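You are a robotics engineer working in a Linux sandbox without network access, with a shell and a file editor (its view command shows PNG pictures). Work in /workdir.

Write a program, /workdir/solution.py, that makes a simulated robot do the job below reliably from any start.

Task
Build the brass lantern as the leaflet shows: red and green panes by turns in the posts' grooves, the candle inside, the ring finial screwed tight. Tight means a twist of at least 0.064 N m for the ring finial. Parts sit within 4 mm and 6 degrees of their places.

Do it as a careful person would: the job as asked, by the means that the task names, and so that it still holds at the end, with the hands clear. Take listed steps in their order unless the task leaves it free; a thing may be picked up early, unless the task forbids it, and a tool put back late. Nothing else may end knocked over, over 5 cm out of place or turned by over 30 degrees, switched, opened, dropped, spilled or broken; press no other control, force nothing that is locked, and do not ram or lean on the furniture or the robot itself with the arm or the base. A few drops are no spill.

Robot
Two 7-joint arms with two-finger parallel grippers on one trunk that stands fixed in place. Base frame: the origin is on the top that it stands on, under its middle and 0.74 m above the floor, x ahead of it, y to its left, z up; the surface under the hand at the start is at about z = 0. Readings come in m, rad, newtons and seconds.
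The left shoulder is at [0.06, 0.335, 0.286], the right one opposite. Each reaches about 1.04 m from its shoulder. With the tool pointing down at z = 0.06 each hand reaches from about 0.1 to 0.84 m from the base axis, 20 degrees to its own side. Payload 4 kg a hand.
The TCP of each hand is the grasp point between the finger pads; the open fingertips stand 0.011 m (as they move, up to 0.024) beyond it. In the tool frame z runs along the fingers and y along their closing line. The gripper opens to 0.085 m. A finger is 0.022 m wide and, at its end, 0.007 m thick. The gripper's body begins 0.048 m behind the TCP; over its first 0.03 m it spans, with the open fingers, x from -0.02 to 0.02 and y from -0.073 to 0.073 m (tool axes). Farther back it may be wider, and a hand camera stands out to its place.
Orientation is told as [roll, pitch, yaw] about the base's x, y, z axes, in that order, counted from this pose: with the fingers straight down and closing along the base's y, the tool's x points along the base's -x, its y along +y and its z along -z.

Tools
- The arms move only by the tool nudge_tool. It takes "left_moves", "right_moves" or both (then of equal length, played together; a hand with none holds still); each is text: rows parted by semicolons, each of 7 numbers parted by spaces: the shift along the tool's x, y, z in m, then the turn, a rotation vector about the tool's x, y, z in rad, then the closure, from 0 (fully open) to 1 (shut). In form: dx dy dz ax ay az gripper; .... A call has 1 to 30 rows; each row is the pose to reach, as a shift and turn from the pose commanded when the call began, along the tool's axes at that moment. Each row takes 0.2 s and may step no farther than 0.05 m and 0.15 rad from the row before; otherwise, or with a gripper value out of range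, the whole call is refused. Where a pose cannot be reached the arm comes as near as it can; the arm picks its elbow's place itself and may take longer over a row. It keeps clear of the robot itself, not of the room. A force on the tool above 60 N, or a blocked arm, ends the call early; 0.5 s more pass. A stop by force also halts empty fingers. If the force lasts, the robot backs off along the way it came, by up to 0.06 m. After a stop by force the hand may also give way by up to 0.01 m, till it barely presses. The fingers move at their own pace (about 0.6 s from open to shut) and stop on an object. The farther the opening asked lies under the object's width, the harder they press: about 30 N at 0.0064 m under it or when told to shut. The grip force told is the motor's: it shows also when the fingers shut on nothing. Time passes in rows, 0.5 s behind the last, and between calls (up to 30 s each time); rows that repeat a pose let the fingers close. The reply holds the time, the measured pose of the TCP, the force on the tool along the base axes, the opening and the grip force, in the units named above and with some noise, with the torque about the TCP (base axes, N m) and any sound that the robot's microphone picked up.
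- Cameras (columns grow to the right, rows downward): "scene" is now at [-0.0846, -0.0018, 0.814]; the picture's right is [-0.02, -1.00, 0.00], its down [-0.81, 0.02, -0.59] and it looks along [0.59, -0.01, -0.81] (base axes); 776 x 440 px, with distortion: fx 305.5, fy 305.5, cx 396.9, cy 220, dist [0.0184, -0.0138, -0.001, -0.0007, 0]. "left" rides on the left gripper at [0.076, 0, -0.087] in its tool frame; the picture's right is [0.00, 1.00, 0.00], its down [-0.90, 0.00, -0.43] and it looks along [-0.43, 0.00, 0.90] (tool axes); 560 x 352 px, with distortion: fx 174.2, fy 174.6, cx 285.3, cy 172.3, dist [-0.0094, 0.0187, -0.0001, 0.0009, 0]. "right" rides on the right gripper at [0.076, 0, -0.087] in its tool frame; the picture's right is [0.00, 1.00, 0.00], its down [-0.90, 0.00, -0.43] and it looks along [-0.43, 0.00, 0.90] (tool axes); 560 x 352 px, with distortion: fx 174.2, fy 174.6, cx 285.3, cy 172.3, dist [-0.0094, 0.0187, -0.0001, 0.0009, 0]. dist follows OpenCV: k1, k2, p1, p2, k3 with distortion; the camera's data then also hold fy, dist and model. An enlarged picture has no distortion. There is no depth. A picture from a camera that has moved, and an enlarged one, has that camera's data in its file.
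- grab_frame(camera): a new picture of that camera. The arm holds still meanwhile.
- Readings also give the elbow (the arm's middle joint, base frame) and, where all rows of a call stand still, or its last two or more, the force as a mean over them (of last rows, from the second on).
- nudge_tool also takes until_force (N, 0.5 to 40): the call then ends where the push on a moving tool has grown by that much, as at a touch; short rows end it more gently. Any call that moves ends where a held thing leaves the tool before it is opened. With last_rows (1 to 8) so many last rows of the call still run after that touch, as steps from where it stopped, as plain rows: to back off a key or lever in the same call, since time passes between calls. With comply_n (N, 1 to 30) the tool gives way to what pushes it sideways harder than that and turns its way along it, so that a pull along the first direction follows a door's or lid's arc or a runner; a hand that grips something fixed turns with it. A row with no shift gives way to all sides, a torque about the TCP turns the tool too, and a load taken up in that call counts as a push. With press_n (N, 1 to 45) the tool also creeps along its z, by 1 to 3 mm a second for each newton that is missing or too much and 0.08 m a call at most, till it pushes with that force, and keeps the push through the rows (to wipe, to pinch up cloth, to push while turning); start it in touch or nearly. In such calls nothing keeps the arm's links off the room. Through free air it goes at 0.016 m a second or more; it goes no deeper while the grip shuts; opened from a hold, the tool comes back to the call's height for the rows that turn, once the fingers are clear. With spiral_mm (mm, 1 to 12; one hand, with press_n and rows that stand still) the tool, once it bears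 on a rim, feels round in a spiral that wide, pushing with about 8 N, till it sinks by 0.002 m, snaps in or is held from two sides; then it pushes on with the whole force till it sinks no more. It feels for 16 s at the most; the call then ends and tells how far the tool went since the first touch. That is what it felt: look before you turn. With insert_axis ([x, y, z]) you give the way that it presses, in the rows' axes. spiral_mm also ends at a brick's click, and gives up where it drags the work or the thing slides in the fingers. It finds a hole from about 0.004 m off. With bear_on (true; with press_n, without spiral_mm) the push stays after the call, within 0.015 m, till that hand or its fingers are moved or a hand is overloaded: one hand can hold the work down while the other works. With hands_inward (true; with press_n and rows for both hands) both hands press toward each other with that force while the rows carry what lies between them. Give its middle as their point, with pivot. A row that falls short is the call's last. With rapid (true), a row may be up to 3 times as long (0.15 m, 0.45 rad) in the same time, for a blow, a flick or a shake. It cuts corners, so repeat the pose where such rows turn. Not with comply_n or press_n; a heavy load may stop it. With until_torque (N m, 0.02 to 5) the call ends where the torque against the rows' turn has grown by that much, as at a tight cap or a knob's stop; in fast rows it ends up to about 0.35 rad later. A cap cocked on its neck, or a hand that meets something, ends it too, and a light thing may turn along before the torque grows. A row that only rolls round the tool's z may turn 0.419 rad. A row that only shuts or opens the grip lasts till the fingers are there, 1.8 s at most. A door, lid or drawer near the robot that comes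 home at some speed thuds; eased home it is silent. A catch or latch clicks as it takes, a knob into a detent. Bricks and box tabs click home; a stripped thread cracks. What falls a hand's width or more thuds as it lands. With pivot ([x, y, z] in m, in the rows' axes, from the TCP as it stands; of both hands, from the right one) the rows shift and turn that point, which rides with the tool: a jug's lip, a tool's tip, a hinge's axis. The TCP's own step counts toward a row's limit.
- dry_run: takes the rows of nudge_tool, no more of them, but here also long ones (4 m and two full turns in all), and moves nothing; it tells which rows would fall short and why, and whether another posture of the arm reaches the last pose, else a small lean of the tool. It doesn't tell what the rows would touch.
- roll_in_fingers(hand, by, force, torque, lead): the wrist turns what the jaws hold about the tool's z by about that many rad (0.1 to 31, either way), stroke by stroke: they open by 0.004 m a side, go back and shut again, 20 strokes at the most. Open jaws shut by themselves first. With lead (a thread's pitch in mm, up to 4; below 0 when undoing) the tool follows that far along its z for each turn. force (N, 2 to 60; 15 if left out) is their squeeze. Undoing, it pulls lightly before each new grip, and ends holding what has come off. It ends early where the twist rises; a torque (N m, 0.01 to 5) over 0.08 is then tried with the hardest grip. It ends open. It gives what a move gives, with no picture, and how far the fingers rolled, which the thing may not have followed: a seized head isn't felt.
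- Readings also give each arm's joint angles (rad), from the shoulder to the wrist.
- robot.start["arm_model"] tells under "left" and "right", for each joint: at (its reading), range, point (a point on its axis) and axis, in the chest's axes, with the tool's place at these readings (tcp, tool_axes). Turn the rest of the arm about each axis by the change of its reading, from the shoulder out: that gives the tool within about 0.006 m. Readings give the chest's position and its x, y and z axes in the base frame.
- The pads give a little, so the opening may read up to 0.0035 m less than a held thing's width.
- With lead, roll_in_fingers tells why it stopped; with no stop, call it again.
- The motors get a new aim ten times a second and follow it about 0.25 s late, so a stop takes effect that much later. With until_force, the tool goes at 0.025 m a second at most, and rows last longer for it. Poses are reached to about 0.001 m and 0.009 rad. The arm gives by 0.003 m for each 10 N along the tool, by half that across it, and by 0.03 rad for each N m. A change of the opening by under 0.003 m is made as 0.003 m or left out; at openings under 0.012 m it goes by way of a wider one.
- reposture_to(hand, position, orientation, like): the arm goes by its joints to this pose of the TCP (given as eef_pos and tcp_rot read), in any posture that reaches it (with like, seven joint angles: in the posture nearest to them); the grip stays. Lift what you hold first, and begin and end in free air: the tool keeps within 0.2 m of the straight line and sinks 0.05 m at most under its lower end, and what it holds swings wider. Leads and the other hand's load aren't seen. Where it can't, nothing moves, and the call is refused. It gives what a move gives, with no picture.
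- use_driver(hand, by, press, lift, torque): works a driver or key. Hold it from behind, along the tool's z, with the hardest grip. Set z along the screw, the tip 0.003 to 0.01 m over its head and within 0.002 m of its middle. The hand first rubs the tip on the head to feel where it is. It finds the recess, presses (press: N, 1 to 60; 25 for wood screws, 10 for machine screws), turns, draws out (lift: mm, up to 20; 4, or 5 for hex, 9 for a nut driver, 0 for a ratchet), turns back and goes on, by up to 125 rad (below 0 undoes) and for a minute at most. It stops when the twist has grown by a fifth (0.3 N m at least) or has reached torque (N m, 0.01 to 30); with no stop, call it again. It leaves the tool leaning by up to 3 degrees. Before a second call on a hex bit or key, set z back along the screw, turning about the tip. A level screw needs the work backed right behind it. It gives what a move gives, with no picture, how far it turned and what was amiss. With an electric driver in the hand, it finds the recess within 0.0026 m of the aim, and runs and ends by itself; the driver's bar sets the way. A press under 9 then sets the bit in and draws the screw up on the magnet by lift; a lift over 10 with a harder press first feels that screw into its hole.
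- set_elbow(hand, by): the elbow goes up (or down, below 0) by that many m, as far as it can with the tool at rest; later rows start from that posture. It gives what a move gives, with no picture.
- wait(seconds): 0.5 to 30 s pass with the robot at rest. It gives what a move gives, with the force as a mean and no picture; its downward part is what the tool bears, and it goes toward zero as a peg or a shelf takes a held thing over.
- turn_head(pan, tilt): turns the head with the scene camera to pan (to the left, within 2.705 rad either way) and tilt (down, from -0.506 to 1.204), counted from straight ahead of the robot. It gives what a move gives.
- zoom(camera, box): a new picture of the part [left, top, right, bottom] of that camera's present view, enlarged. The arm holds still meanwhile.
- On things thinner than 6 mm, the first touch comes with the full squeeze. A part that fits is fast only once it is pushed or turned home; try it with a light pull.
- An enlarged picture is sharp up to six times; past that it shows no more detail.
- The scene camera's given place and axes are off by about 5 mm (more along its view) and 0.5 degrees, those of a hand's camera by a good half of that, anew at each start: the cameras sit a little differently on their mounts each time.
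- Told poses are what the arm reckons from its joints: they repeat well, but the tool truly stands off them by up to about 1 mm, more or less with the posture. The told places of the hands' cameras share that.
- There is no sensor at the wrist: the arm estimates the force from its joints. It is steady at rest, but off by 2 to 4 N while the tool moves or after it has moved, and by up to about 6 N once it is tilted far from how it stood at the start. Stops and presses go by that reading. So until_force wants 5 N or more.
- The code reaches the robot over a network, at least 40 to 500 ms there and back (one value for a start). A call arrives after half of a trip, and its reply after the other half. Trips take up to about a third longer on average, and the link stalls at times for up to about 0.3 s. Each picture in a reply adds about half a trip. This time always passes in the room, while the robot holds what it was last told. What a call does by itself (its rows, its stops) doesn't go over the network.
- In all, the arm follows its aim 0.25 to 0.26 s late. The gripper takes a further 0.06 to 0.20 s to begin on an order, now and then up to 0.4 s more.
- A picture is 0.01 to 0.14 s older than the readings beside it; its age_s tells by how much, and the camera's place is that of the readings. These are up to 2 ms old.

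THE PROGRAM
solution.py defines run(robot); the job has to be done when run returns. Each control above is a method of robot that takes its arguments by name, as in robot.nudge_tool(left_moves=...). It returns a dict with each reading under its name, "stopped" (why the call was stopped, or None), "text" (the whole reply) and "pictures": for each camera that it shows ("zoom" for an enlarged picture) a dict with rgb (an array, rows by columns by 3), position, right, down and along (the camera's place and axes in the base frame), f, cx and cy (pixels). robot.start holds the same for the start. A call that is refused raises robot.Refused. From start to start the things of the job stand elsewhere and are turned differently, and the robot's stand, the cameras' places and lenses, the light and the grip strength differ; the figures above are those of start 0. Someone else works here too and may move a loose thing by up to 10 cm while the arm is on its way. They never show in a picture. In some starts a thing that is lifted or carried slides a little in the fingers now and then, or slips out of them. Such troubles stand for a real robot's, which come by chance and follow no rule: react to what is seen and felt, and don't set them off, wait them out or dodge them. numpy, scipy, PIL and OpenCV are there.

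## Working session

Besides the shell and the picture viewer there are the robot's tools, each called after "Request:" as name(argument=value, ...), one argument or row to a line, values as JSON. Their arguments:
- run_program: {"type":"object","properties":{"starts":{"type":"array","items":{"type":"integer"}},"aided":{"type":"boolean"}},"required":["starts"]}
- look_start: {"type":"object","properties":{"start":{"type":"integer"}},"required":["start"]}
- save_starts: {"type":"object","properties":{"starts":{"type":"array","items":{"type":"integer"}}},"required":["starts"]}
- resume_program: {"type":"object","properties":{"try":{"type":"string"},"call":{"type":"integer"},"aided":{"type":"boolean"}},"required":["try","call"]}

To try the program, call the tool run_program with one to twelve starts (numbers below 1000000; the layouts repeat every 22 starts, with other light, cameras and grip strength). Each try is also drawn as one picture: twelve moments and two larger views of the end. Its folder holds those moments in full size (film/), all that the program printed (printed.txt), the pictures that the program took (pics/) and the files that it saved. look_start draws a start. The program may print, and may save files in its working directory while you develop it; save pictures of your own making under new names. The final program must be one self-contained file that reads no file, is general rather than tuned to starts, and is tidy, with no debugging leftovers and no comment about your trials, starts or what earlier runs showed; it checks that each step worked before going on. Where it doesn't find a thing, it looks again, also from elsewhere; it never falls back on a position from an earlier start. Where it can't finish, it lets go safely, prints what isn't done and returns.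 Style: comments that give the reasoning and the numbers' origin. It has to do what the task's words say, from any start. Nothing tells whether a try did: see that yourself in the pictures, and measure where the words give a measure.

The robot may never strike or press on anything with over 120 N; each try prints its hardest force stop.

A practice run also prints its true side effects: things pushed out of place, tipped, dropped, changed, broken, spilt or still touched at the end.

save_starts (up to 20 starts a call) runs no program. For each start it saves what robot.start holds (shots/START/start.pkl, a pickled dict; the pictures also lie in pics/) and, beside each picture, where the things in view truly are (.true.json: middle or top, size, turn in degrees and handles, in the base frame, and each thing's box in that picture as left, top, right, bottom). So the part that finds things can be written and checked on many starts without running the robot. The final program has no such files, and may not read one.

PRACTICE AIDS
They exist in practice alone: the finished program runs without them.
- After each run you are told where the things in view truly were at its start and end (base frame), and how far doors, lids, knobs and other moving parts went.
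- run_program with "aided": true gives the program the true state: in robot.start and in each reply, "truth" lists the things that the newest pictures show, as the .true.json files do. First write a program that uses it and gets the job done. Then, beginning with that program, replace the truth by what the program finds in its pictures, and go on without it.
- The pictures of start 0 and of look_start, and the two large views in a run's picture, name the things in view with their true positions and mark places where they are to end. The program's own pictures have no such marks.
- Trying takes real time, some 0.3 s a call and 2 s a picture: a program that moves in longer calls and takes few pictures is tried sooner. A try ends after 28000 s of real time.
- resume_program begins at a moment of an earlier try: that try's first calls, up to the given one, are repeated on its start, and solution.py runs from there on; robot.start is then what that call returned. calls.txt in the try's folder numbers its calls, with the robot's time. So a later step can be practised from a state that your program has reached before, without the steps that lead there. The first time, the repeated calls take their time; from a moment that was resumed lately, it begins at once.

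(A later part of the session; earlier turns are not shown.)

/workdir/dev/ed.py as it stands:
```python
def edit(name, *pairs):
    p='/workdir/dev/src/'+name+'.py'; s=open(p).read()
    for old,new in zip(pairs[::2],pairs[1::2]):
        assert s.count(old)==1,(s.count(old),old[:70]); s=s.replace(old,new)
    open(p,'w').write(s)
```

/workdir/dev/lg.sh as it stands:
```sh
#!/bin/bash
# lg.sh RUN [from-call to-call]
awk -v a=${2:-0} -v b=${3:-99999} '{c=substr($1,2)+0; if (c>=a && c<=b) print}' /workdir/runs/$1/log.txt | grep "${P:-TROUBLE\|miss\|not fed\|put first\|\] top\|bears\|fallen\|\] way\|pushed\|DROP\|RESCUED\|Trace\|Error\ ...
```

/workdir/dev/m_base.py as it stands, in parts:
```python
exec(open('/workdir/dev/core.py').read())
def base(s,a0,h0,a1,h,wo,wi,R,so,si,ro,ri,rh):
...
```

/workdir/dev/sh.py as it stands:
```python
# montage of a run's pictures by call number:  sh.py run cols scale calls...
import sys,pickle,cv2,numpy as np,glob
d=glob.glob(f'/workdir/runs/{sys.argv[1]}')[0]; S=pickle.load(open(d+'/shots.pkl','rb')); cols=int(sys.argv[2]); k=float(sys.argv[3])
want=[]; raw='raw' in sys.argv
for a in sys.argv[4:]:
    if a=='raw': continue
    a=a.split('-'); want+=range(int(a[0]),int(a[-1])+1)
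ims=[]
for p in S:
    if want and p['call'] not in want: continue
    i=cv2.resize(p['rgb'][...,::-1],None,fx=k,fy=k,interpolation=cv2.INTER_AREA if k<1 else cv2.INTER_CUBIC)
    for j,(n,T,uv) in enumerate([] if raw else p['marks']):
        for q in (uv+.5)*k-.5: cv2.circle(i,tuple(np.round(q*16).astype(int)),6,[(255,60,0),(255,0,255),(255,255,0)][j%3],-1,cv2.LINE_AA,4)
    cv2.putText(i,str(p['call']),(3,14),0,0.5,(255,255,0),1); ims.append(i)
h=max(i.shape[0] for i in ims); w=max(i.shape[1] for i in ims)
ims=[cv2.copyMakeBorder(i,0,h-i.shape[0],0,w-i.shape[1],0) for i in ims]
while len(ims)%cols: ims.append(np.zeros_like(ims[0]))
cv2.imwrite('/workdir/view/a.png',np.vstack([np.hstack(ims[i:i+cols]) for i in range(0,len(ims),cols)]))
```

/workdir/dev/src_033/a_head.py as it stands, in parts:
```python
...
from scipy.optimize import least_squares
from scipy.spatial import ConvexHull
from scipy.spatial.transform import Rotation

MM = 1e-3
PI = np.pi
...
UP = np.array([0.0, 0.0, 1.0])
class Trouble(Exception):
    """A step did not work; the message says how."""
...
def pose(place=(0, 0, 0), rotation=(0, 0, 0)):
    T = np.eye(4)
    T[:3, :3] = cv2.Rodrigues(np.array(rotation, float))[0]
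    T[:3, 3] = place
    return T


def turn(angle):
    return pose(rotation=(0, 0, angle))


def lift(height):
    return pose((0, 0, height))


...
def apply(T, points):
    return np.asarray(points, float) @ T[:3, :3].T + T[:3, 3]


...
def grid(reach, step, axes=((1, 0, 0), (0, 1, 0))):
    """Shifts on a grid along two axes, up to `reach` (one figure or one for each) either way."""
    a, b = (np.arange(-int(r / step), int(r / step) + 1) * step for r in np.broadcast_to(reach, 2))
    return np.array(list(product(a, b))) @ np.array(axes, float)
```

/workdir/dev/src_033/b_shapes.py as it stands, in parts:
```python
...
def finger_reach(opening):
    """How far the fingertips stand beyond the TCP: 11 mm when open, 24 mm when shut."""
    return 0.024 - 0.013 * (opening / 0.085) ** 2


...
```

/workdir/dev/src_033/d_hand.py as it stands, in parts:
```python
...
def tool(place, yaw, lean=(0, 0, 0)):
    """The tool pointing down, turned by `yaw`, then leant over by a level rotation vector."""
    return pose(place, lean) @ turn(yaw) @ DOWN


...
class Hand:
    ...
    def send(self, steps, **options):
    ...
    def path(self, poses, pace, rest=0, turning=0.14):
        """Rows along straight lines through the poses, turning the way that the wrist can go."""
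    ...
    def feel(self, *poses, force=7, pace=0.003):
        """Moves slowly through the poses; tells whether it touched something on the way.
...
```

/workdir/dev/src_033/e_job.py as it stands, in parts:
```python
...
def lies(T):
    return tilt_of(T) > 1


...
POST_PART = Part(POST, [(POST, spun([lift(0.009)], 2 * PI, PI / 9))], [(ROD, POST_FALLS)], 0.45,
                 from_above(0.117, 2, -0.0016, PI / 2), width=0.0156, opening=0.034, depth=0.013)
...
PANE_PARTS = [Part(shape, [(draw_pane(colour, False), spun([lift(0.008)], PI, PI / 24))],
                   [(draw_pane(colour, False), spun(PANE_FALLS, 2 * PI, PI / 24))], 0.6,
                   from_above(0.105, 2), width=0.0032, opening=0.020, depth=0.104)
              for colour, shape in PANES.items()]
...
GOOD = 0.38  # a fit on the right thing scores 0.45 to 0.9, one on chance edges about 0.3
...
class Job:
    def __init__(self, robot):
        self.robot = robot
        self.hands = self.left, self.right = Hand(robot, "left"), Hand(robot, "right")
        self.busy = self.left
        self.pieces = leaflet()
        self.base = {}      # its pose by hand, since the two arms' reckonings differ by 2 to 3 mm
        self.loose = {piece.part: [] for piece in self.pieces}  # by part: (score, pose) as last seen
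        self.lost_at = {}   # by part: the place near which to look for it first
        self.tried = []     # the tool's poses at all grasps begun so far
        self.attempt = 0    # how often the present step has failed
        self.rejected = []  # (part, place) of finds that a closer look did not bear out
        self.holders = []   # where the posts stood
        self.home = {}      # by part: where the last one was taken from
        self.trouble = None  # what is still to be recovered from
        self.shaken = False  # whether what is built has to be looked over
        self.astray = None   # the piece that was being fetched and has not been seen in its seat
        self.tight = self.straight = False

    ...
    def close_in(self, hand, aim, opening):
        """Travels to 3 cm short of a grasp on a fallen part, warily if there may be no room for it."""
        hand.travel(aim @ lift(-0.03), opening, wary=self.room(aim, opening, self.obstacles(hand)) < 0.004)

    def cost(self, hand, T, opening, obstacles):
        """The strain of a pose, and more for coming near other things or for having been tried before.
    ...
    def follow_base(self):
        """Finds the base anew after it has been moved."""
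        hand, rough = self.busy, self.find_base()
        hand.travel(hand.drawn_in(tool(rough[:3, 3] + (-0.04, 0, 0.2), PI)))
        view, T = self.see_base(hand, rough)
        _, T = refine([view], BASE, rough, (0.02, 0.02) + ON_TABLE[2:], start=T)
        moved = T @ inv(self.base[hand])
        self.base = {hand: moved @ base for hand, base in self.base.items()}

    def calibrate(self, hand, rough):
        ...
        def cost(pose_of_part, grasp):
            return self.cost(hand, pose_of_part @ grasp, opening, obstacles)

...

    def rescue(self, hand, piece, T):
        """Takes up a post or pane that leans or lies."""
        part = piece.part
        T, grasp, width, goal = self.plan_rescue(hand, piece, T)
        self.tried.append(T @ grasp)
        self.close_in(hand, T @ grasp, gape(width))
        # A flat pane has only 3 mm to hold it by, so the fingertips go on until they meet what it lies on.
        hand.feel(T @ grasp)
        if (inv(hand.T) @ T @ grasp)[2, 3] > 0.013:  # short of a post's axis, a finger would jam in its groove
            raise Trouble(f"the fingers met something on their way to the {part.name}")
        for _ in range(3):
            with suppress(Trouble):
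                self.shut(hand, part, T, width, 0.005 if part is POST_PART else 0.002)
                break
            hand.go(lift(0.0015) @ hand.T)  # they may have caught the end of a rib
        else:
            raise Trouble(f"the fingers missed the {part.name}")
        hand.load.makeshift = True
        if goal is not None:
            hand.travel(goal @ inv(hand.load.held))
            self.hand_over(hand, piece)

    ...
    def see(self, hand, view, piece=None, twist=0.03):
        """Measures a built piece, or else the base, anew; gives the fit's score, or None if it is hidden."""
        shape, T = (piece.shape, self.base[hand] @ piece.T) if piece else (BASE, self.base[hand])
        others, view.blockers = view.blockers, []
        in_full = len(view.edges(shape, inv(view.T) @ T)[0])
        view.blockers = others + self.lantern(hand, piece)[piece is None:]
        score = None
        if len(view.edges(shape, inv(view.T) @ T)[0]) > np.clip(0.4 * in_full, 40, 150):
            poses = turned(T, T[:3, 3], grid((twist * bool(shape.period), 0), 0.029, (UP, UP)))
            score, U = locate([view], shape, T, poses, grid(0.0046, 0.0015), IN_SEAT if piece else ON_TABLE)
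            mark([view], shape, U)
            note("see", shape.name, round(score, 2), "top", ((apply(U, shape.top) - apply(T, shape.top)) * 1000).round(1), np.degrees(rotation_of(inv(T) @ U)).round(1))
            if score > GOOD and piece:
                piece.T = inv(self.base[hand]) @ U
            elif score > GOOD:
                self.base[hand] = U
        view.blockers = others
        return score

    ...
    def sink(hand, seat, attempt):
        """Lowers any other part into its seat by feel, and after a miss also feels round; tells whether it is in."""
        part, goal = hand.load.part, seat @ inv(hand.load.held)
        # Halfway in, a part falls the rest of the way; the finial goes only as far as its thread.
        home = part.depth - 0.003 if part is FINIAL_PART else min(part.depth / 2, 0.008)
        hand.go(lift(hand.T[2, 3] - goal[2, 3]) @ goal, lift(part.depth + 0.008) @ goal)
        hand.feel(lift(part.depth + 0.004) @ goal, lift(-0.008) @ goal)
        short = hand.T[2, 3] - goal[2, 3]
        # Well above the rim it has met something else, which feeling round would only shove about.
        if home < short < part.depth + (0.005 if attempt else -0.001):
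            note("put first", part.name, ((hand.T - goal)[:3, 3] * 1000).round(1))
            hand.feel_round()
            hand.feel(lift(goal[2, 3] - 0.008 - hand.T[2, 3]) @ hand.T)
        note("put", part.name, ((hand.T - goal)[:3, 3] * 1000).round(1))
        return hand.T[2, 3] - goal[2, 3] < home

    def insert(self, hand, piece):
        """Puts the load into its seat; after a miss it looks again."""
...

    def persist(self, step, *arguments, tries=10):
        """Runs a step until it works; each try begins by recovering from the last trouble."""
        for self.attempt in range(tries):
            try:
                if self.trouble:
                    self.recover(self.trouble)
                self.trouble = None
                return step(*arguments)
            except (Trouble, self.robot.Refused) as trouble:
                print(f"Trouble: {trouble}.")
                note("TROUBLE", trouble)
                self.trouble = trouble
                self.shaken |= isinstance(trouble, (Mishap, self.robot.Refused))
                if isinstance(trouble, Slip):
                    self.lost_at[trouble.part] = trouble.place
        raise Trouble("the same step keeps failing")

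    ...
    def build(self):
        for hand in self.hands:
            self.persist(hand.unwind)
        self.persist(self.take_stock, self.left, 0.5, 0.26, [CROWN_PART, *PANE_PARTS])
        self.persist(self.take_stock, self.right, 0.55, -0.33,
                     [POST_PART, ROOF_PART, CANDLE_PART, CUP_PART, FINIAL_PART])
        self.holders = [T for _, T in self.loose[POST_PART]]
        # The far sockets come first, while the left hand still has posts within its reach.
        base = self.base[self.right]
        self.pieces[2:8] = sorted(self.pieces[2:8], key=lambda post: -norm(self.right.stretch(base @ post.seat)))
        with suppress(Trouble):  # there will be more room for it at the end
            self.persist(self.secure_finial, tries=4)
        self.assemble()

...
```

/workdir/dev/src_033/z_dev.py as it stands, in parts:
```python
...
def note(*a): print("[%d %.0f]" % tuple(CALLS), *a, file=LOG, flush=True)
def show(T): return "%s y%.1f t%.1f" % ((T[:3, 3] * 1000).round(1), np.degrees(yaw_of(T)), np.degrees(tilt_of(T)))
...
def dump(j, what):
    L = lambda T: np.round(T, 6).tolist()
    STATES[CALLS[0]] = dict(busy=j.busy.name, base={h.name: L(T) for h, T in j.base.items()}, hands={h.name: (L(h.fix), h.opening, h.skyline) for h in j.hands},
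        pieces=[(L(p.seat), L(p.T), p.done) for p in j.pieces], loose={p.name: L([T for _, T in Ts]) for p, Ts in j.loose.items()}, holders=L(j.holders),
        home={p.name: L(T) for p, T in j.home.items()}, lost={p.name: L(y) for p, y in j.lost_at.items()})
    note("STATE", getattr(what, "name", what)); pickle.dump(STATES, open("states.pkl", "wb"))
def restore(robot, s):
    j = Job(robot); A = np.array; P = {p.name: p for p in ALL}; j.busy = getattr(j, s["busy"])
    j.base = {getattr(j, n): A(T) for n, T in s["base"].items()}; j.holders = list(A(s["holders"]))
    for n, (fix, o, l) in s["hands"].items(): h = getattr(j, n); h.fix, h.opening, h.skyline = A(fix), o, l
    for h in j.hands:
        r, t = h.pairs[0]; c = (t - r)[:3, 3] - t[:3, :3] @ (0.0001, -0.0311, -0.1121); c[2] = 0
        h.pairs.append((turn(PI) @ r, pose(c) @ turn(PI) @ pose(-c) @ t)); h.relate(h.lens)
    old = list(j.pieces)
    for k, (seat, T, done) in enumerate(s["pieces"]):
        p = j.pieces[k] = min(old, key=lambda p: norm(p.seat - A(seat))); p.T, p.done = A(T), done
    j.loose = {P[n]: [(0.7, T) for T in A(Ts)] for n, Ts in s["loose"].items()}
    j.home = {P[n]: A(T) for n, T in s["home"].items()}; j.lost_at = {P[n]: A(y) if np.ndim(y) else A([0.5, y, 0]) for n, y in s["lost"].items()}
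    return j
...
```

View /workdir/view/a.png

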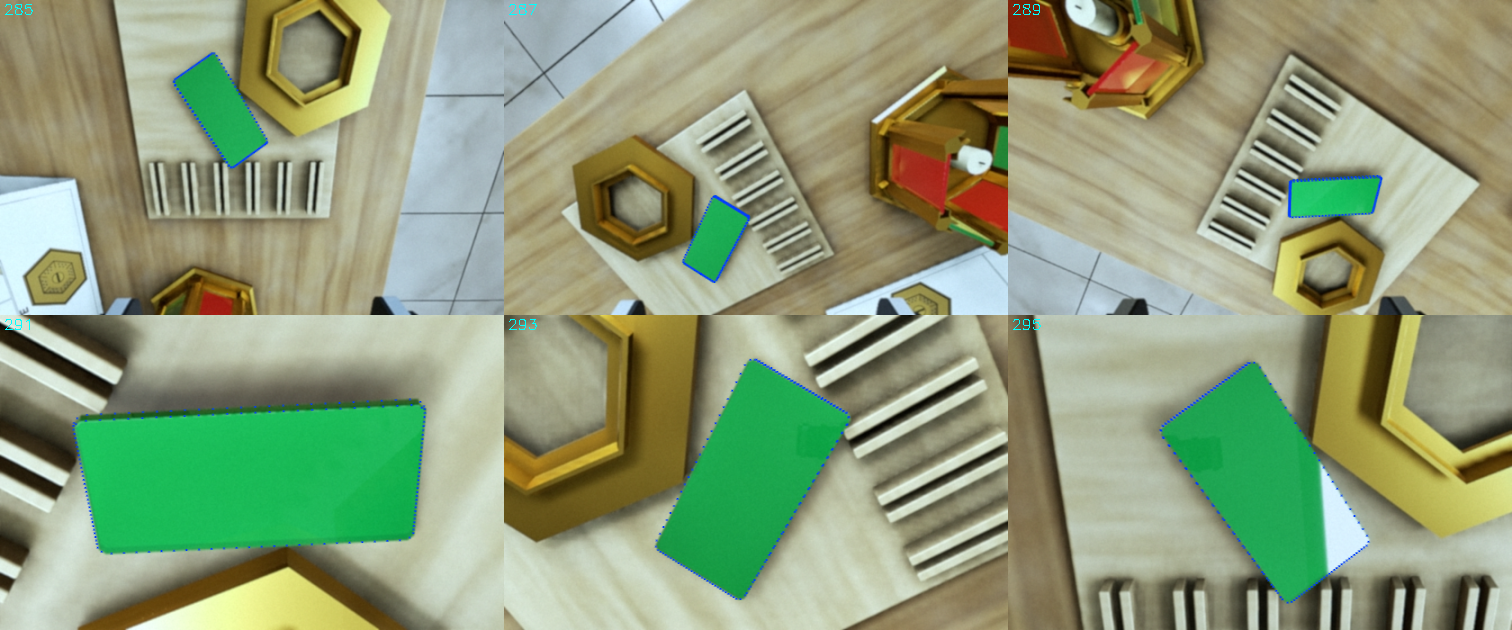

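```bash
cd /workdir; P='.' W=175 dev/lg.sh 035_start132 190 222 | sed 's/stopped in row \([0-9]*\).*/STOP \1/'; python3 dev/sh.py 035_start132 3 0.9 192 201 210 219 228 257
```

```text
[190 374]    . nudge l [0.436  0.1967 0.1133] F [-0.8, 1.0, 1.0] M [0.08, -0.03, 0.06] w 0.0032 q7 0.977  
[190 374] gripped 0.0032 [435.3 195.4 113.3] y-95.4 t179.7
[191 378]    . nudge l [0.55   0.0656 0.2505] F [-2.0, -0.1, -1.1] M [0.18, -0.25, -0.06] w 0.0032 q7 -0.094  
[192 378] see post 0.52 top [-3.3 -7.7 -0.4] [ 0.6 -2.5 -0. ]
[192 378] see post 0.3 top [0.5 4.7 0.3] [-0.6  0.  -1.6]
[193 384]    . nudge l [0.5499 0.0423 0.2354] F [0.4, -0.6, -0.2] M [0.17, 0.02, 0.04] w 0.0032 q7 -0.129 STOP 24
[193 384] touched -0.4 0.7 [  0.1  -0.1 105.3]
[194 385]    . nudge l [0.5221 0.0586 0.2442] F [0.9, 1.7, -2.3] M [-0.04, -0.01, -0.09] w 0.0032 q7 -0.145  
[195 389]    . nudge l [0.5207 0.0594 0.2375] F [-0.4, 1.4, -0.8] M [-0.17, -0.14, 0.01] w 0.0032 q7 -0.161 STOP 13
[195 389] miss 0.0 [  1.3  -1.2 108.2] 11.1
[196 390]    . nudge l [0.522  0.0574 0.2444] F [-0.6, 1.6, -2.6] M [-0.26, -0.02, -0.02] w 0.0032 q7 -0.148  
[197 393]    . nudge l [0.525  0.0571 0.2375] F [-1.9, 2.2, -0.7] M [-0.16, -0.34, -0.11] w 0.0032 q7 -0.15 STOP 14
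[197 393] miss 0.0008 [  0.2  -0.5 107.5] 9.0
[198 394]    . nudge l [0.5226 0.0591 0.2441] F [-1.8, 1.1, -1.4] M [-0.02, -0.29, -0.14] w 0.0032 q7 -0.145  
[199 398]    . nudge l [0.5248 0.0578 0.2376] F [-1.8, 0.5, -1.0] M [-0.03, -0.25, -0.01] w 0.0032 q7 -0.143 STOP 14
[199 398] miss -0.0008 [  0.3  -1.3 107.7] 9.2
[199 398] not in [  0.3   1.3 107.7]
[200 400]    . nudge l [0.5468 0.0621 0.2511] F [0.0, 0.2, -1.6] M [0.0, -0.07, -0.06] w 0.0032 q7 -0.089  
[201 400] see post 0.46 top [ 0.2  0.  -0.3] [-0.8  0.4 -0.3]
[201 400] see post 0.35 top [-1.9  4.4  0.1] [-0.5  1.7  1.1]
[202 405]    . nudge l [0.5501 0.0423 0.2353] F [-1.2, 0.5, -0.7] M [0.1, -0.14, 0.02] w 0.0032 q7 -0.131 STOP 22
[202 405] touched 0.0 0.68 [  0.   -0.1 105.2]
[203 407]    . nudge l [0.5217 0.059  0.2439] F [-0.4, 0.0, -1.6] M [0.08, -0.16, -0.03] w 0.0032 q7 -0.138  
[204 410]    . nudge l [0.5277 0.0561 0.2373] F [-0.4, -1.3, -0.8] M [0.2, -0.14, 0.0] w 0.0032 q7 -0.138 STOP 15
[204 410] miss 0.0 [  0.   -0.9 107. ] 7.5
[205 412]    . nudge l [0.5205 0.0564 0.243 ] F [-1.0, -0.1, -1.0] M [0.08, -0.15, -0.11] w 0.0032 q7 -0.145  
[206 416]    . nudge l [0.5353 0.0492 0.2358] F [-1.4, 1.1, -1.0] M [0.04, -0.16, -0.04] w 0.0032 q7 -0.131 STOP 18
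[206 416] miss 0.0016 [  1.    1.5 104.6] 1.5
[207 418]    . nudge l [0.5235 0.0601 0.2444] F [-1.0, 2.1, -1.6] M [-0.22, -0.15, -0.02] w 0.0032 q7 -0.143  
[208 420]    . nudge l [0.5239 0.0598 0.2375] F [-0.8, 1.0, -0.2] M [-0.12, -0.12, 0.01] w 0.0032 q7 -0.136 STOP 8
[208 420] miss -0.0016 [ -2.9  -2.1 108.7] 12.0
[208 420] not in [  3.6   0.4 108.7]
[209 421]    . nudge l [0.5473 0.0619 0.2504] F [-1.0, -1.1, -1.0] M [0.23, -0.13, -0.06] w 0.0032 q7 -0.093  
[210 421] see post 0.49 top [-0.2 -0.  -0.2] [-0.2  0.5 -0.7]
[210 421] see post 0.36 top [-2.5  4.3  0.2] [-1.   0.9  2.7]
[211 427]    . nudge l [0.5504 0.0426 0.2354] F [0.2, -0.3, -0.6] M [0.15, 0.02, -0.06] w 0.0032 q7 -0.119 STOP 22
[211 427] touched -0.2 0.68 [  0.1  -0.2 105.2]
[212 428]    . nudge l [0.5211 0.0595 0.2433] F [1.2, 1.7, -1.8] M [-0.15, 0.04, -0.13] w 0.0032 q7 -0.129  
[213 432]    . nudge l [0.529  0.0539 0.237 ] F [-1.3, 0.0, -1.4] M [0.07, -0.18, -0.02] w 0.0032 q7 -0.14 STOP 15
[213 432] miss 0.0 [  0.2  -0.5 106.5] 6.2
[214 433]    . nudge l [0.5211 0.0569 0.2446] F [-0.3, -0.7, -2.2] M [0.27, -0.15, -0.08] w 0.0032 q7 -0.14  
[215 438]    . nudge l [0.537  0.0475 0.2325] F [-1.0, 0.4, -0.7] M [-0.01, -0.19, 0.02] w 0.0032 q7 -0.131 STOP 22
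[215 438] miss 0.0024000000000000002 [  0.7   1.3 101.3] 0.5
[216 440]    . nudge l [0.5232 0.0601 0.2443] F [0.2, 1.3, 0.0] M [-0.07, 0.03, -0.06] w 0.0032 q7 -0.136  
[217 443]    . nudge l [0.5289 0.0575 0.237 ] F [-1.5, -0.1, -1.2] M [0.08, -0.24, -0.08] w 0.0032 q7 -0.113 STOP 16
[217 443] miss -0.0024000000000000002 [  1.4  -2.2 106.6] 6.5
[217 443] not in [ -0.1   2.6 106.6]
[218 444]    . nudge l [0.5466 0.0621 0.2507] F [-0.9, -0.5, -1.9] M [0.05, -0.22, -0.09] w 0.0032 q7 -0.054  
[219 444] see post 0.48 top [ 0.2  0.  -0.2] [-0.3  0.4 -0.3]
[219 444] see post 0.33 top [-1.7  4.5  0.2] [-0.5  1.4  1.2]
[220 450]    . nudge l [0.5507 0.0423 0.2353] F [0.1, -0.4, -0.4] M [0.01, 0.01, -0.02] w 0.0032 q7 -0.086 STOP 23
[220 450] touched -0.1 0.67 [ -0.1  -0.2 105.6]
[221 452]    . nudge l [0.5205 0.059  0.2443] F [0.5, 1.1, 1.2] M [0.01, 0.02, -0.18] w 0.0032 q7 -0.099  
[222 457]    . nudge l [0.5394 0.0494 0.2353] F [-1.6, 1.1, -0.6] M [-0.01, -0.33, 0.0] w 0.0032 q7 -0.086 STOP 21
[222 457] miss 0.0 [  0.1  -0.8 103.7] 0.2
```

View /workdir/view/a.png

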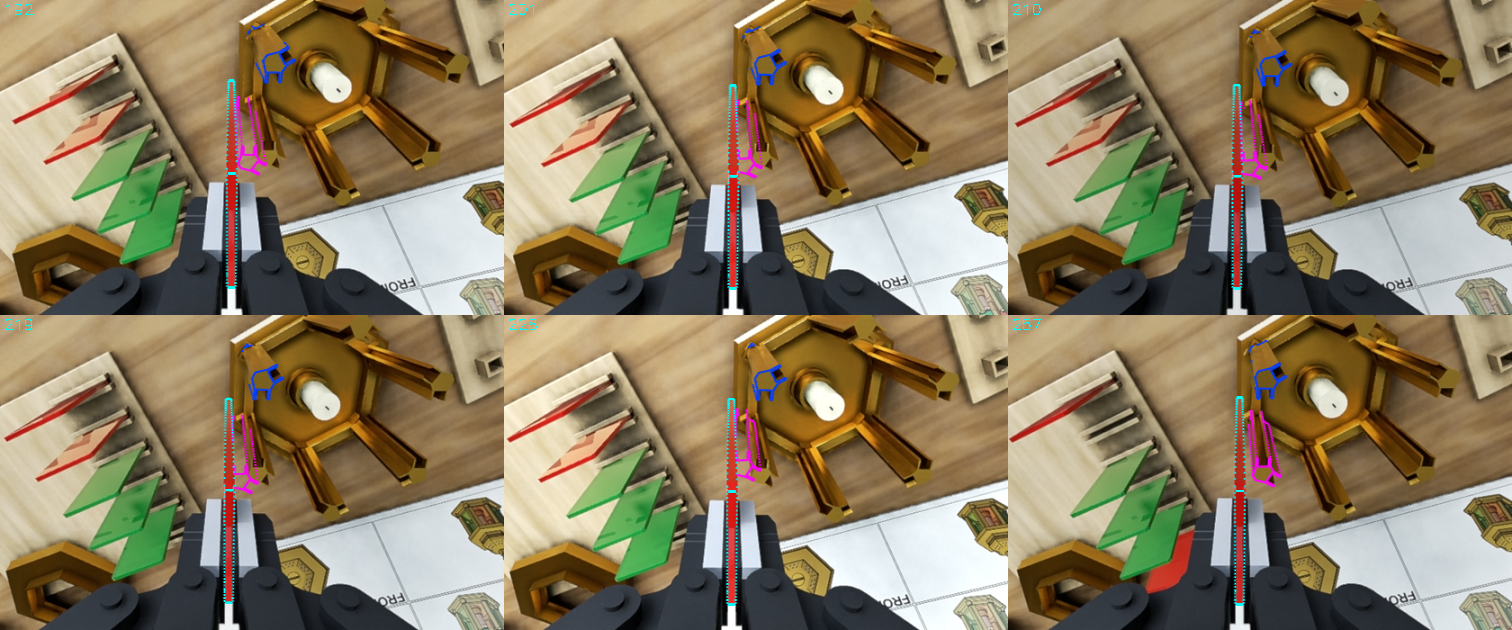

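```bash
cd /workdir; for s in 132 144; do echo == $s; P='see base\|STATE\|TROUBLE\|put \|not in\|calibrated' W=130 dev/lg.sh 035_start$s 0 190; done
```

```text
== 132
[22 46] calibrated left 0.65 [  2.9   0.5   0.    0.1  -0.2 -35.2  -0.3  -0.3   2.1   3.1  -1.4  -2.1] [513.2   4.9   0. ] y30.0 t
[43 85] calibrated right 0.64 [-2.5  6.2 -0.  -0.1 -0.2 34.2 -3.7  2.7  3.  -4.8 -0.7 -0.2] [514.9   7.3  -0. ] y30.0 t0.0
[78 170] STATE cup
[87 186] see base 0.61 top [-0.1 -0.1 -0. ] [-0. -0.  0.]
[89 190] put first cup [-0.  -0.3  6.7]
[91 202] put cup [-3.  -8.4 -0.1]
[98 211] STATE candle
[109 231] put candle [ 1.  -0.5  1.5]
[112 233] STATE post
[119 245] see base 0.61 top [-2.6 -7.8  0. ] [-0.  -0.  -0.3]
[121 250] put post [ 0.1 -0.1 -0.5]
[124 252] STATE post
[131 266] see base 0.66 top [ 0.1 -0.2  0. ] [ 0.  -0.  -0.1]
[133 271] put post [ 0.4  0.1 -0.1]
[136 273] STATE post
[143 285] see base 0.61 top [ 0.3  0.3 -0.1] [-0. -0. -0.]
[145 290] put post [-0.1  0.2 -0.6]
[148 293] STATE post
[155 311] see base 0.6 top [-0.  -0.1  0. ] [-0. -0.  0.]
[157 316] put post [ 0.4 -0.1 -0.1]
[160 318] STATE post
[167 331] see base 0.62 top [ 0.3 -0.2  0. ] [ 0. -0. -0.]
[169 336] put post [ 0.1 -0.3 -0.4]
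[172 338] STATE post
[179 353] see base 0.57 top [0.2 0.  0.1] [ 0.  -0.  -0.1]
[181 358] put post [-0.1  0.2 -0.7]
[184 361] STATE red pane
== 144
[22 46] calibrated left 0.69 [  2.9  -6.2   0.   -0.1  -0.2 -21.3   5.1  -3.7  -4.4   3.1  -5.5   0.9] [481.4  15.5   0. ] y42.8 t
[43 87] calibrated right 0.67 [  5.2  -2.3  -0.   -0.   -0.1 -20.2  -1.9  -1.8  -1.4   2.5   1.9   0. ] [483.4  14.   -0. ] y42.8 
[78 163] STATE cup
[87 179] see base 0.69 top [-0.1 -0.2  0. ] [ 0. -0. -0.]
[89 183] put first cup [0.4 0.6 5.3]
[91 194] put cup [-0.5 -5.8 -0.5]
[94 198] STATE candle
[105 218] put candle [0.5 0.5 1.2]
[108 220] STATE post
[115 234] see base 0.68 top [-1.3 -5.8  0. ] [-0.   0.  -0.5]
[117 238] put post [ 0.3 -0.6 -0.4]
[120 241] STATE post
[127 259] see base 0.66 top [-0.2  0.  -0.1] [-0. -0. -0.]
[129 264] put post [-0.1  0.3  0.1]
[132 267] STATE post
[139 281] see base 0.68 top [ 0.3 -0.3 -0.1] [0. 0. 0.]
[141 286] put post [ 0.9 -0.1  0.1]
[144 288] STATE post
[151 301] see base 0.66 top [-0.   0.1 -0. ] [-0.  -0.  -0.1]
[153 306] put post [-0.   0.2  0.6]
[156 308] STATE post
[163 324] see base 0.66 top [0.1 0.5 0. ] [-0.  0.  0.]
[165 328] put post [ 0.1 -0.3 -0.4]
[168 331] STATE post
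[178 355] TROUBLE the post is not where it was seen
[185 368] STATE post
```

```bash
cd /workdir; grep -A4 "put first" runs/0[23]*/log.txt | grep "put\|  T " | sed 's/runs.//; s/log.txt//' | cut -c1-260 | tail -60; P='.' W=200 dev/lg.sh 035_start132 80 98 | sed 's/stopped in row \([0-9]*\).*/STOP \1/'
```

```text
026_start74/:[90 211] put first candle [ 0.2  0.5 19.1]
026_start74/-[91 219]    T ["right joints allow a turn about the tool's z of: [3.665, -3.142]", 'the right tool went since the first touch: [-0.0025, -0.0036, -0.0186]', 'stopped in row 3 (right hand): it sank and bears again, or is held from two sides; the co
026_start74/-[92 220] put candle [-2.1 -2.4  0.4]
026_start79/:[161 350] put first cup [ 4.2  3.7 23.7]
026_start79/-[162 355]    T ["right joints allow a turn about the tool's z of: [4.014, -3.665]", 'the right tool went since the first touch: [0.0073, 0.0058, -0.0052]', 'stopped in row 3 (right hand): it sank and bears again, or is held from two sides; the com
026_start79/-[163 356] put cup [14.7 12.2 15.5]
026_start79/:[167 362] put first cup [ 2.9  2.4 22.8]
026_start79/-[168 369]    T ["right joints allow a turn about the tool's z of: [4.014, -3.665]", 'the right tool went since the first touch: [0.017, 0.0165, -0.0171]', 'stopped in row 3 (right hand): it sank and bears again, or is held from two sides; the comm
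026_start79/-[169 371] put cup [24.3 22.1  3.4]
026_start81/:[114 272] put first candle [ 1.   0.1 19.4]
026_start81/-[115 280]    T ["right joints allow a turn about the tool's z of: [3.665, -3.491]", 'the right tool went since the first touch: [-0.0012, -0.0035, -0.0182]', 'stopped in row 3 (right hand): it sank and bears again, or is held from two sides; the c
026_start81/-[116 282] put candle [ 0.5 -3.2  1. ]
029_start16/:[237 596] put first post [ 0.1  1.  10.6]
029_start16/-[238 603]    T ["right joints allow a turn about the tool's z of: [5.585, -2.618]", 'the right tool went since the first touch: [0.0021, -0.0043, -0.0132]', 'stopped in row 3 (right hand): it sank and bears again, or is held from two sides; the co
029_start16/-[239 604] put post [ 2.2 -3.6 -2.9]
029_start8/:[88 222] put first post [-0.5  0.4  8.9]
029_start8/-[89 240]    T ["right joints allow a turn about the tool's z of: [2.967, -3.665]", 'the right tool went since the first touch: [0.0012, 0.0013, -0.0004]']
029_start8/-[90 242] put post [ 1.9  1.9 -1.3]
031_start2/:[75 225] put first post [-0.1 -0.7 11.5]
031_start2/-[76 242]    T ["left joints allow a turn about the tool's z of: [3.142, -3.84]", 'the left tool went since the first touch: [0.0023, -0.0004, -0.0014]']
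031_start2/-[77 244] put post [ 3.2 -1.7  9.9]
031_start8/:[429 1251] put first post [-0.9  0.2 22.4]
031_start8/-[430 1258]    T ["left joints allow a turn about the tool's z of: [2.793, -4.887]", 'the left tool went since the first touch: [-0.006, -0.0028, -0.0417]', 'stopped in row 3 (left hand): it sank and bears again, or is held from two sides; the comma
031_start8/-[431 1260] put post [-6.8 -3.  -8.3]
032_start105/:[125 242] put first post [ 0.6 -0.   9.2]
032_start105/-[126 246]    T ["right joints allow a turn about the tool's z of: [3.84, -4.014]", 'the right tool went since the first touch: [0.0015, -0.0002, -0.0098]', 'stopped in row 3 (right hand): it sank and bears again, or is held from two sides; the co
032_start105/-[127 247] put post [ 2.2  0.2 -0.6]
032_start74/:[298 673] put first candle [ 0.7  0.5 19.6]
032_start74/-[299 691]    T ["right joints allow a turn about the tool's z of: [3.665, -3.142]", 'the right tool went since the first touch: [-0.0001, 0.0013, -0.0003]']
032_start74/-[300 692] put candle [ 0.1  2.7 19.5]
032_start79/:[103 238] put first candle [ 0.6 -0.1 19.5]
032_start79/-[104 245]    T ["right joints allow a turn about the tool's z of: [3.316, -3.665]", 'the right tool went since the first touch: [0.002, -0.002, -0.0185]', 'stopped in row 3 (right hand): it sank and bears again, or is held from two sides; the comm
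032_start79/-[105 247] put candle [ 2.8 -1.2  0.9]
035_start132/:[89 190] put first cup [-0.  -0.3  6.7]
035_start132/-[90 201]    T ["right joints allow a turn about the tool's z of: [3.84, -3.665]", 'the right tool went since the first touch: [-0.0033, -0.0083, 0.0001]']
035_start132/-[91 202] put cup [-3.  -8.4 -0.1]
035_start135/:[90 174] put first candle [ 0.9  0.4 20.1]
035_start135/-[91 180]    T ["right joints allow a turn about the tool's z of: [4.014, -3.84]", 'the right tool went since the first touch: [-0.001, 0.0023, -0.0185]', 'stopped in row 3 (right hand): it sank and bears again, or is held from two sides; the comm
035_start135/-[92 182] put candle [0.2 3.  1.5]
035_start135/:[128 240] put first post [0.7 0.4 9.2]
035_start135/-[129 258]    T ["right joints allow a turn about the tool's z of: [3.491, -4.189]", 'the right tool went since the first touch: [0.0005, -0.0019, -0.0012]']
035_start135/-[130 259] put post [ 1.1 -1.7 -1.5]
035_start139/:[111 206] put first candle [-0.1  1.1 20.2]
035_start139/-[112 214]    T ["right joints allow a turn about the tool's z of: [3.84, -3.84]", 'the right tool went since the first touch: [0.0018, -0.0044, -0.0182]', 'stopped in row 3 (right hand): it sank and bears again, or is held from two sides; the com
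035_start139/-[113 215] put candle [ 1.6 -3.1  1.9]
035_start144/:[89 183] put first cup [0.4 0.6 5.3]
035_start144/-[90 193]    T ["right joints allow a turn about the tool's z of: [3.84, -3.84]", 'the right tool went since the first touch: [-0.0013, -0.0068, -0.0002]']
035_start144/-[91 194] put cup [-0.5 -5.8 -0.5]
035_start146/:[89 189] put first candle [ 0.7  0.4 19.1]
035_start146/-[90 196]    T ["right joints allow a turn about the tool's z of: [3.665, -3.316]", 'the right tool went since the first touch: [0.0001, -0.0033, -0.0185]', 'stopped in row 3 (right hand): it sank and bears again, or is held from two sides; the co
035_start146/-[91 197] put candle [ 1.1 -2.1  0.7]
035_start147/:[103 205] put first candle [-0.1  0.3 19.5]
035_start147/-[104 213]    T ["right joints allow a turn about the tool's z of: [4.014, -3.491]", 'the right tool went since the first touch: [0.0023, -0.005, -0.0182]', 'stopped in row 3 (right hand): it sank and bears again, or is held from two sides; the co
035_start147/-[105 214] put candle [ 2.3 -3.3  1.1]
[80 173] believe cup 0.91 tint 1.0 [ 552.5 -424.5    0.2] y-0.0 t2.1 [0.03 0.01 1.  ]
[81 176]    . nudge r [ 0.5529 -0.4254  0.0729] F [0.7, -1.4, 0.9] M [0.21, 0.16, 0.14] w 0.0532 q7 0.267  
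[82 176] believe cup 0.71 tint 0.97 [ 553.5 -424.     0.1] y0.0 t0.2 [-0. -0.  1.]
[83 178]    . nudge r [ 0.5522 -0.4254  0.0658] F [0.1, -0.9, -0.2] M [0.11, -0.05, 0.27] w 0.0532 q7 0.264  
[84 180]    . nudge r [ 0.5533 -0.4255  0.0362] F [0.0, -1.5, -0.4] M [0.15, -0.14, 0.17] w 0.0532 q7 0.253  
[85 181]    . nudge r [ 0.5535 -0.4255  0.0365] F [0.1, -1.0, 0.3] M [0.1, -0.1, 0.16] w 0.03 q7 0.253  
[85 181] gripped 0.03 [ 554.  -424.2   36.5] y14.8 t179.7
[86 186]    . nudge r [0.5147 0.0059 0.0711] F [-0.5, -2.0, -0.9] M [0.29, -0.2, 0.09] w 0.03 q7 -0.12  
[87 186] held 0.64 [-0.2 -0.   0.2] [-0.   0.1  0. ]
[87 186] held 0.65 [-0.4 -0.   0.6] [-0.1  0.4  0. ]
[87 186] see base 0.61 top [-0.1 -0.1 -0. ] [-0. -0.  0.]
[88 187]    . nudge r [0.5145 0.0072 0.0649] F [0.7, -2.0, -0.8] M [0.22, 0.01, 0.16] w 0.03 q7 -0.119  
[89 190]    . nudge r [0.5144 0.0057 0.0549] F [-1.0, -1.4, 0.9] M [0.15, -0.28, 0.02] w 0.03 q7 -0.129 STOP 7
[89 190] put first cup [-0.  -0.3  6.7]
[90 201]    . nudge r [ 0.5111 -0.0027  0.0486] F [1.5, -1.3, 7.3] M [0.07, 0.01, 0.13] w 0.03 q7 -0.108  {'the right tool went since the first touch': [-0.0033, -0.0083, 0.0001]}
[90 201]    T ["right joints allow a turn about the tool's z of: [3.84, -3.665]", 'the right tool went since the first touch: [-0.0033, -0.0083, 0.0001]']
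[91 202]    . nudge r [ 0.5114 -0.0024  0.0481] F [0.5, -1.1, -0.4] M [0.1, 0.07, 0.13] w 0.03 q7 -0.106 STOP 3
[91 202] put cup [-3.  -8.4 -0.1]
[92 204]    . nudge r [ 0.5114 -0.0024  0.0481] F [0.7, -1.0, -0.4] M [0.09, 0.05, 0.11] w 0.0521 q7 -0.106  
[93 205]    . nudge r [0.5143 0.0058 0.0954] F [0.3, -1.0, 0.3] M [0.12, -0.2, 0.13] w 0.0521 q7 -0.082  
[94 205] see cup 0.38 top [ 0.1 -5.7  0.4] [ 0.9 -2.6  0. ]
[95 207]    . nudge r [0.5147 0.0055 0.0955] F [0.4, -0.9, -0.2] M [0.07, -0.1, 0.0] w 0.0521 q7 0.784  
[96 207] see cup 0.39 top [-2.8 -4.6  1. ] [ 2.  -0.9  0. ]
[97 211]    . nudge r [0.5133 0.0064 0.0955] F [-1.0, -0.8, 0.0] M [0.1, -0.3, 0.04] w 0.0521 q7 -0.92  
[98 211] see cup 0.66 top [-0.1 -4.  -0.7] [-1.1  0.7  0. ]
[98 211] STATE candle
```

```bash
cd /workdir; rm -rf runs/035_*/pics; grep -n "def finger_reach" -A8 dev/src/b_shapes.py; grep -n "def alike" -A12 dev/src/*.py | head -20; grep -n "def ring" -A5 dev/src/b_shapes.py; python3 - <<'E'
import sys; sys.path.insert(0,'/workdir/dev'); from ed import edit
edit('e_job','''        moved = T @ inv(self.base[hand])
        self.base = {hand: moved @ base for hand, base in self.base.items()}
''','''        self.move_base(hand, T)

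    def move_base(self, hand, T):
        """Notes the base's pose. A change of up to 2 mm is that arm's own error; a greater one is a true move."""
        moved = T @ inv(self.base[hand])
        if norm((T - self.base[hand])[:3, 3]) > 0.002:
            self.base = {hand: moved @ base for hand, base in self.base.items()}
            for piece in self.pieces:  # one that was seen since then has the move in its own pose
                piece.T[:2, 3] = piece.seat[:2, 3]
        self.base[hand] = T
''','''            elif score > GOOD:
                self.base[hand] = U
''','''            elif score > GOOD:
                self.move_base(hand, U)
''','''        hand.feel(lift(part.depth + 0.004) @ goal, lift(-0.008) @ goal)
        short = hand.T[2, 3] - goal[2, 3]
''','''        hand.feel(lift(part.depth + 0.004) @ goal, lift(-0.008) @ goal)
        if hand.T[2, 3] - goal[2, 3] > home:  # it may only have grazed, and feeling round in the seat drags the base
            note("put zero", part.name, ((hand.T - goal)[:3, 3] * 1000).round(1))
            hand.feel(lift(-0.008) @ goal)
        short = hand.T[2, 3] - goal[2, 3]
''','''        self.holders = []   # where the posts stood
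''','''        self.holders = []   # where the posts stood
        self.slots = []     # where the panes stood
''','''        self.holders = [T for _, T in self.loose[POST_PART]]
''','''        self.holders = [T for _, T in self.loose[POST_PART]]
        self.slots = [T for part in PANE_PARTS for _, T in self.loose[part]]
''','''    def rescue(self, hand, piece, T):
        """Takes up a post or pane that leans or lies."""
        part = piece.part
''','''    def drag(self, hand, part, T):
        """Draws a lying post or pane 3 cm toward the most room, with the shut fingertips on its middle."""
        middle, outline = apply(T, part.shape.middle), apply(T, part.shape.points[::3])
        ribs = [apply(slot, grid((0.03, 0), 0.003)) for slot in self.slots]
        obstacles = np.vstack([self.obstacles(hand), *ribs])

        def crowding(shift):
            """Things within 3 cm count, and so does the way out of the area that is free of leaflet and cloths."""
            gaps, place = cdist(obstacles[:, :2], (outline + shift)[:, :2]).min(1), (middle + shift)[:2]
            return norm(np.maximum(0.03 - gaps, 0), 4) + 2 * norm(place - np.clip(place, (0.45, -0.35), (0.6, 0.35)))

        shift = min((apply(turn(k * PI / 8), (0.03, 0, 0)) for k in range(16)), key=crowding)
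        press = min((tool(middle + finger_reach(0) * UP, k * PI / 6) for k in range(12)),
                    key=lambda U: sum(self.cost(hand, V, 0, obstacles) for V in (U, pose(shift) @ U)))
        note("drag", (shift * 1000).round(1), show(press))
        self.close_in(hand, press, 0)
        hand.feel(lift(-0.005) @ press)
        hand.send([inv(hand.T) @ U for U in hand.path([pose(shift) @ hand.T], 0.003)], press_n=5)

    def rescue(self, hand, piece, T):
        """Takes up a post or pane that leans or lies; if two tries have failed where it lies, moves it instead."""
        part = piece.part
        elsewhere = [U for U in self.tried if norm(U[:3, 3] - apply(T, part.shape.middle)) > 0.06]
        if lies(T) and len(self.tried) >= len(elsewhere) + 2:
            self.tried = elsewhere
            self.drag(hand, part, T)
            raise Trouble(f"the {part.name} had to be moved to a freer place")
''','''    def persist(self, step, *arguments, tries=10):''','''    def persist(self, step, *arguments, tries=12):''')
edit('a_head','''from scipy.spatial import ConvexHull
''','''from scipy.spatial import ConvexHull
from scipy.spatial.distance import cdist
''')
edit('z_dev','''holders=L(j.holders),''','''holders=L(j.holders), slots=L(j.slots),''','''j.holders = list(A(s["holders"]))''','''j.holders = list(A(s["holders"])); j.slots = list(A(s.get("slots", [])))''')
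E
grep -n "piece.T = \|finial.T\|self.T = seat" dev/src/e_job.py; P='TROUBLE\|fallen\|\] way\|sorted\|gripped\|believe\|put\|miss\|not in' W=170 dev/lg.sh 035_start144 172 420 | grep -A22 "TROUBLE" | head -90
```

```text
264:def finger_reach(opening):
265-    """How far the fingertips stand beyond the TCP: 11 mm when open, 24 mm when shut."""
266-    return 0.024 - 0.013 * (opening / 0.085) ** 2
267-
268-
269-@cache
270-def draw_fingers(opening_mm):
271-    """In the tool's frame: the pads and the links behind them."""
272-    s = Shape()
dev/src/c_vision.py:186:def alike(shape, T, like):
dev/src/c_vision.py-187-    """Of the poses that leave the shape where T has it, the one turned most like `like`."""
dev/src/c_vision.py-188-    between = inv(T) @ like
dev/src/c_vision.py-189-    angle = np.arctan2(between[1, 0] - between[0, 1], between[0, 0] + between[1, 1])
dev/src/c_vision.py-190-    return T @ turn(angle - wrap(angle, shape.period) if shape.period else angle)
dev/src/c_vision.py-191-
dev/src/c_vision.py-192-
dev/src/c_vision.py-193-def mismatch(shape, A, B):
dev/src/c_vision.py-194-    """How far the farthest corner of the shape moves between two poses."""
dev/src/c_vision.py-195-    return norm(apply(alike(shape, A, B), shape.corners) - apply(B, shape.corners), axis=1).max()
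dev/src/c_vision.py-196-
dev/src/c_vision.py-197-
dev/src/c_vision.py-198-def fit(views, shape, model, sigma, widths, x=None):
4:def ring(radius, z, corners=16):
5-    a = np.arange(corners) * 2 * PI / corners
6-    return np.column_stack([radius * np.cos(a), radius * np.sin(a), np.full(corners, z)])
7-
8-
9-def hexagon(apothem, z):
127:FINIAL_PART = Part(FINIAL, [(draw_finial(True), spun([HALFWAY], PI, PI / 8) + spun(
155:        self.T = seat  # where it was last seen, on the base
860:                piece.T = inv(self.base[hand]) @ U
984:            piece.T = inv(self.base[hand]) @ seat
1015:            piece.T = piece.T @ lift(4 * PITCH)
1055:            hand.load, finial.T = None, finial.seat
[178 355] TROUBLE the post is not where it was seen
[185 368] sorted post 0.61 mid [ 413.3 -170.7   71. ] [ 0.06 -0.    1.  ]
[187 378] believe post 0.77 tint 0.89 [ 400.4 -151.4   14.9] y-3.8 t13.1 [ 0.16 -0.16  0.97]
[190 383] gripped 0.0157 [ 417.2 -169.7  130.2] y-95.5 t167.0
[195 397] put post [ 0.2 -0.1 -0.4]
[201 408] believe red pane 0.8 tint 0.77 [386.9 187.    8.1] y91.5 t0.3 [0. 0. 1.]
[204 412] gripped 0.0032 [388.  187.3 113. ] y-88.5 t179.8
[210 434] put red pane [ 0.9 -0.8  0.3]
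[215 440] believe green pane 0.87 tint 0.59 [421.5 188.2   8.1] y91.7 t0.5 [0.01 0.   1.  ]
[218 445] gripped 0.0032 [422.5 189.6 112.5] y-88.4 t179.6
[224 466] put green pane [0.8 0.1 0.3]
[229 471] believe red pane 0.85 tint 0.84 [526.4 190.7   8.2] y91.7 t0.4 [0.01 0.   1.  ]
[232 476] gripped 0.0032 [526.9 191.7 113.2] y-88.3 t179.6
[238 496] put red pane [-0.2 -0.8  0.3]
[243 502] believe green pane 0.87 tint 0.6 [456.  188.8   8.2] y91.6 t0.4 [0.01 0.   1.  ]
[246 506] gripped 0.0032 [456.6 189.  113.2] y-88.6 t179.5
[247 508] TROUBLE the green pane slipped out of the fingers
[255 524] sorted red pane 0.91 mid [562.5 192.   57.3] [-0.03  0.    1.  ]
[255 524] sorted green pane 0.86 mid [493.  190.8  56.8] [-0.04 -0.02  1.  ]
[255 524] sorted green pane 0.8 mid [455.3 189.6  56.6] [ 0.03 -0.01  1.  ]
[257 556] believe green pane 0.84 tint 0.71 [490.8 190.2   7.3] y-88.4 t0.5 [0.01 0.   1.  ]
[260 561] gripped 0.0032 [492.3 191.2 112.7] y-88.2 t179.7
[265 574] miss 0.0 [  3.6  -0.3 113. ] 12.1
[267 576] miss 0.0008 [  3.3  -0.3 113. ] 12.3
[269 580] miss -0.0008 [  4.   -2.3 113.9] 12.2
[269 580] not in [  3.1  -3.4 113.9]
[275 598] put green pane [ 0.1 -0.5 -0.4]
[280 604] believe red pane 0.64 tint 0.9 [564.9 191.5   7.1] y-92.7 t2.7 [-0.04  0.02  1.  ]
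[283 609] gripped 0.0035 [559.6 193.2 111.6] y-91.9 t177.6
[289 630] put red pane [ 0.2 -0.5  0.2]
[295 641] believe green pane 0.76 tint 0.52 [457.7 192.    7.6] y89.9 t5.9 [ 0.1  -0.01  0.99]
[298 645] gripped 0.0032 [469.1 191.9 111.7] y90.0 t174.1
[304 670] put green pane [0.6 0.1 0.1]
[309 675] believe crown 0.77 tint 0.97 [472.9 405.8   7.1] y28.3 t0.4 [-0.01  0.    1.  ]
[311 678] believe crown 0.7 tint 0.98 [472.7 405.7   7.8] y28.3 t0.1 [-0.  0.  1.]
[314 683] gripped 0.08 [472.6 406.4  37.1] y-31.8 t179.8
[318 691] put crown [-0.1  0.  -0.1]
[324 700] believe roof 0.18 tint 0.65 [ 336.4 -350.8    2.2] y53.8 t3.3 [-0.05 -0.03  1.  ]
[324 700] TROUBLE the roof is not where it was seen
[331 709] believe roof 0.67 tint 0.93 [ 324.7 -349.3    3.8] y52.1 t6.7 [-0.12  0.01  0.99]
[333 712] believe roof 0.61 tint 0.98 [ 324.7 -349.3    4.5] y52.1 t6.7 [-0.12  0.01  0.99]
[336 717] gripped 0.0237 [ 314.8 -348.3   86.9] y-8.1 t173.4
[340 725] put roof [-0.2 -0.3  0.3]
[345 731] believe finial 0.88 tint 0.82 [ 435.1 -328.7    9.2] y112.5 t1.1 [-0.02  0.    1.  ]
[347 734] believe finial 0.71 tint 0.96 [ 434.9 -328.9    8.2] y112.6 t0.6 [-0.01  0.01  1.  ]
[350 739] gripped 0.0275 [ 435.2 -327.9   43.2] y22.4 t179.5
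[354 747] put finial [-0.5  0.4  6.5]
[374 944] gripped 0.0275 [481.6   7.6 247.3] y54.8 t179.7
```

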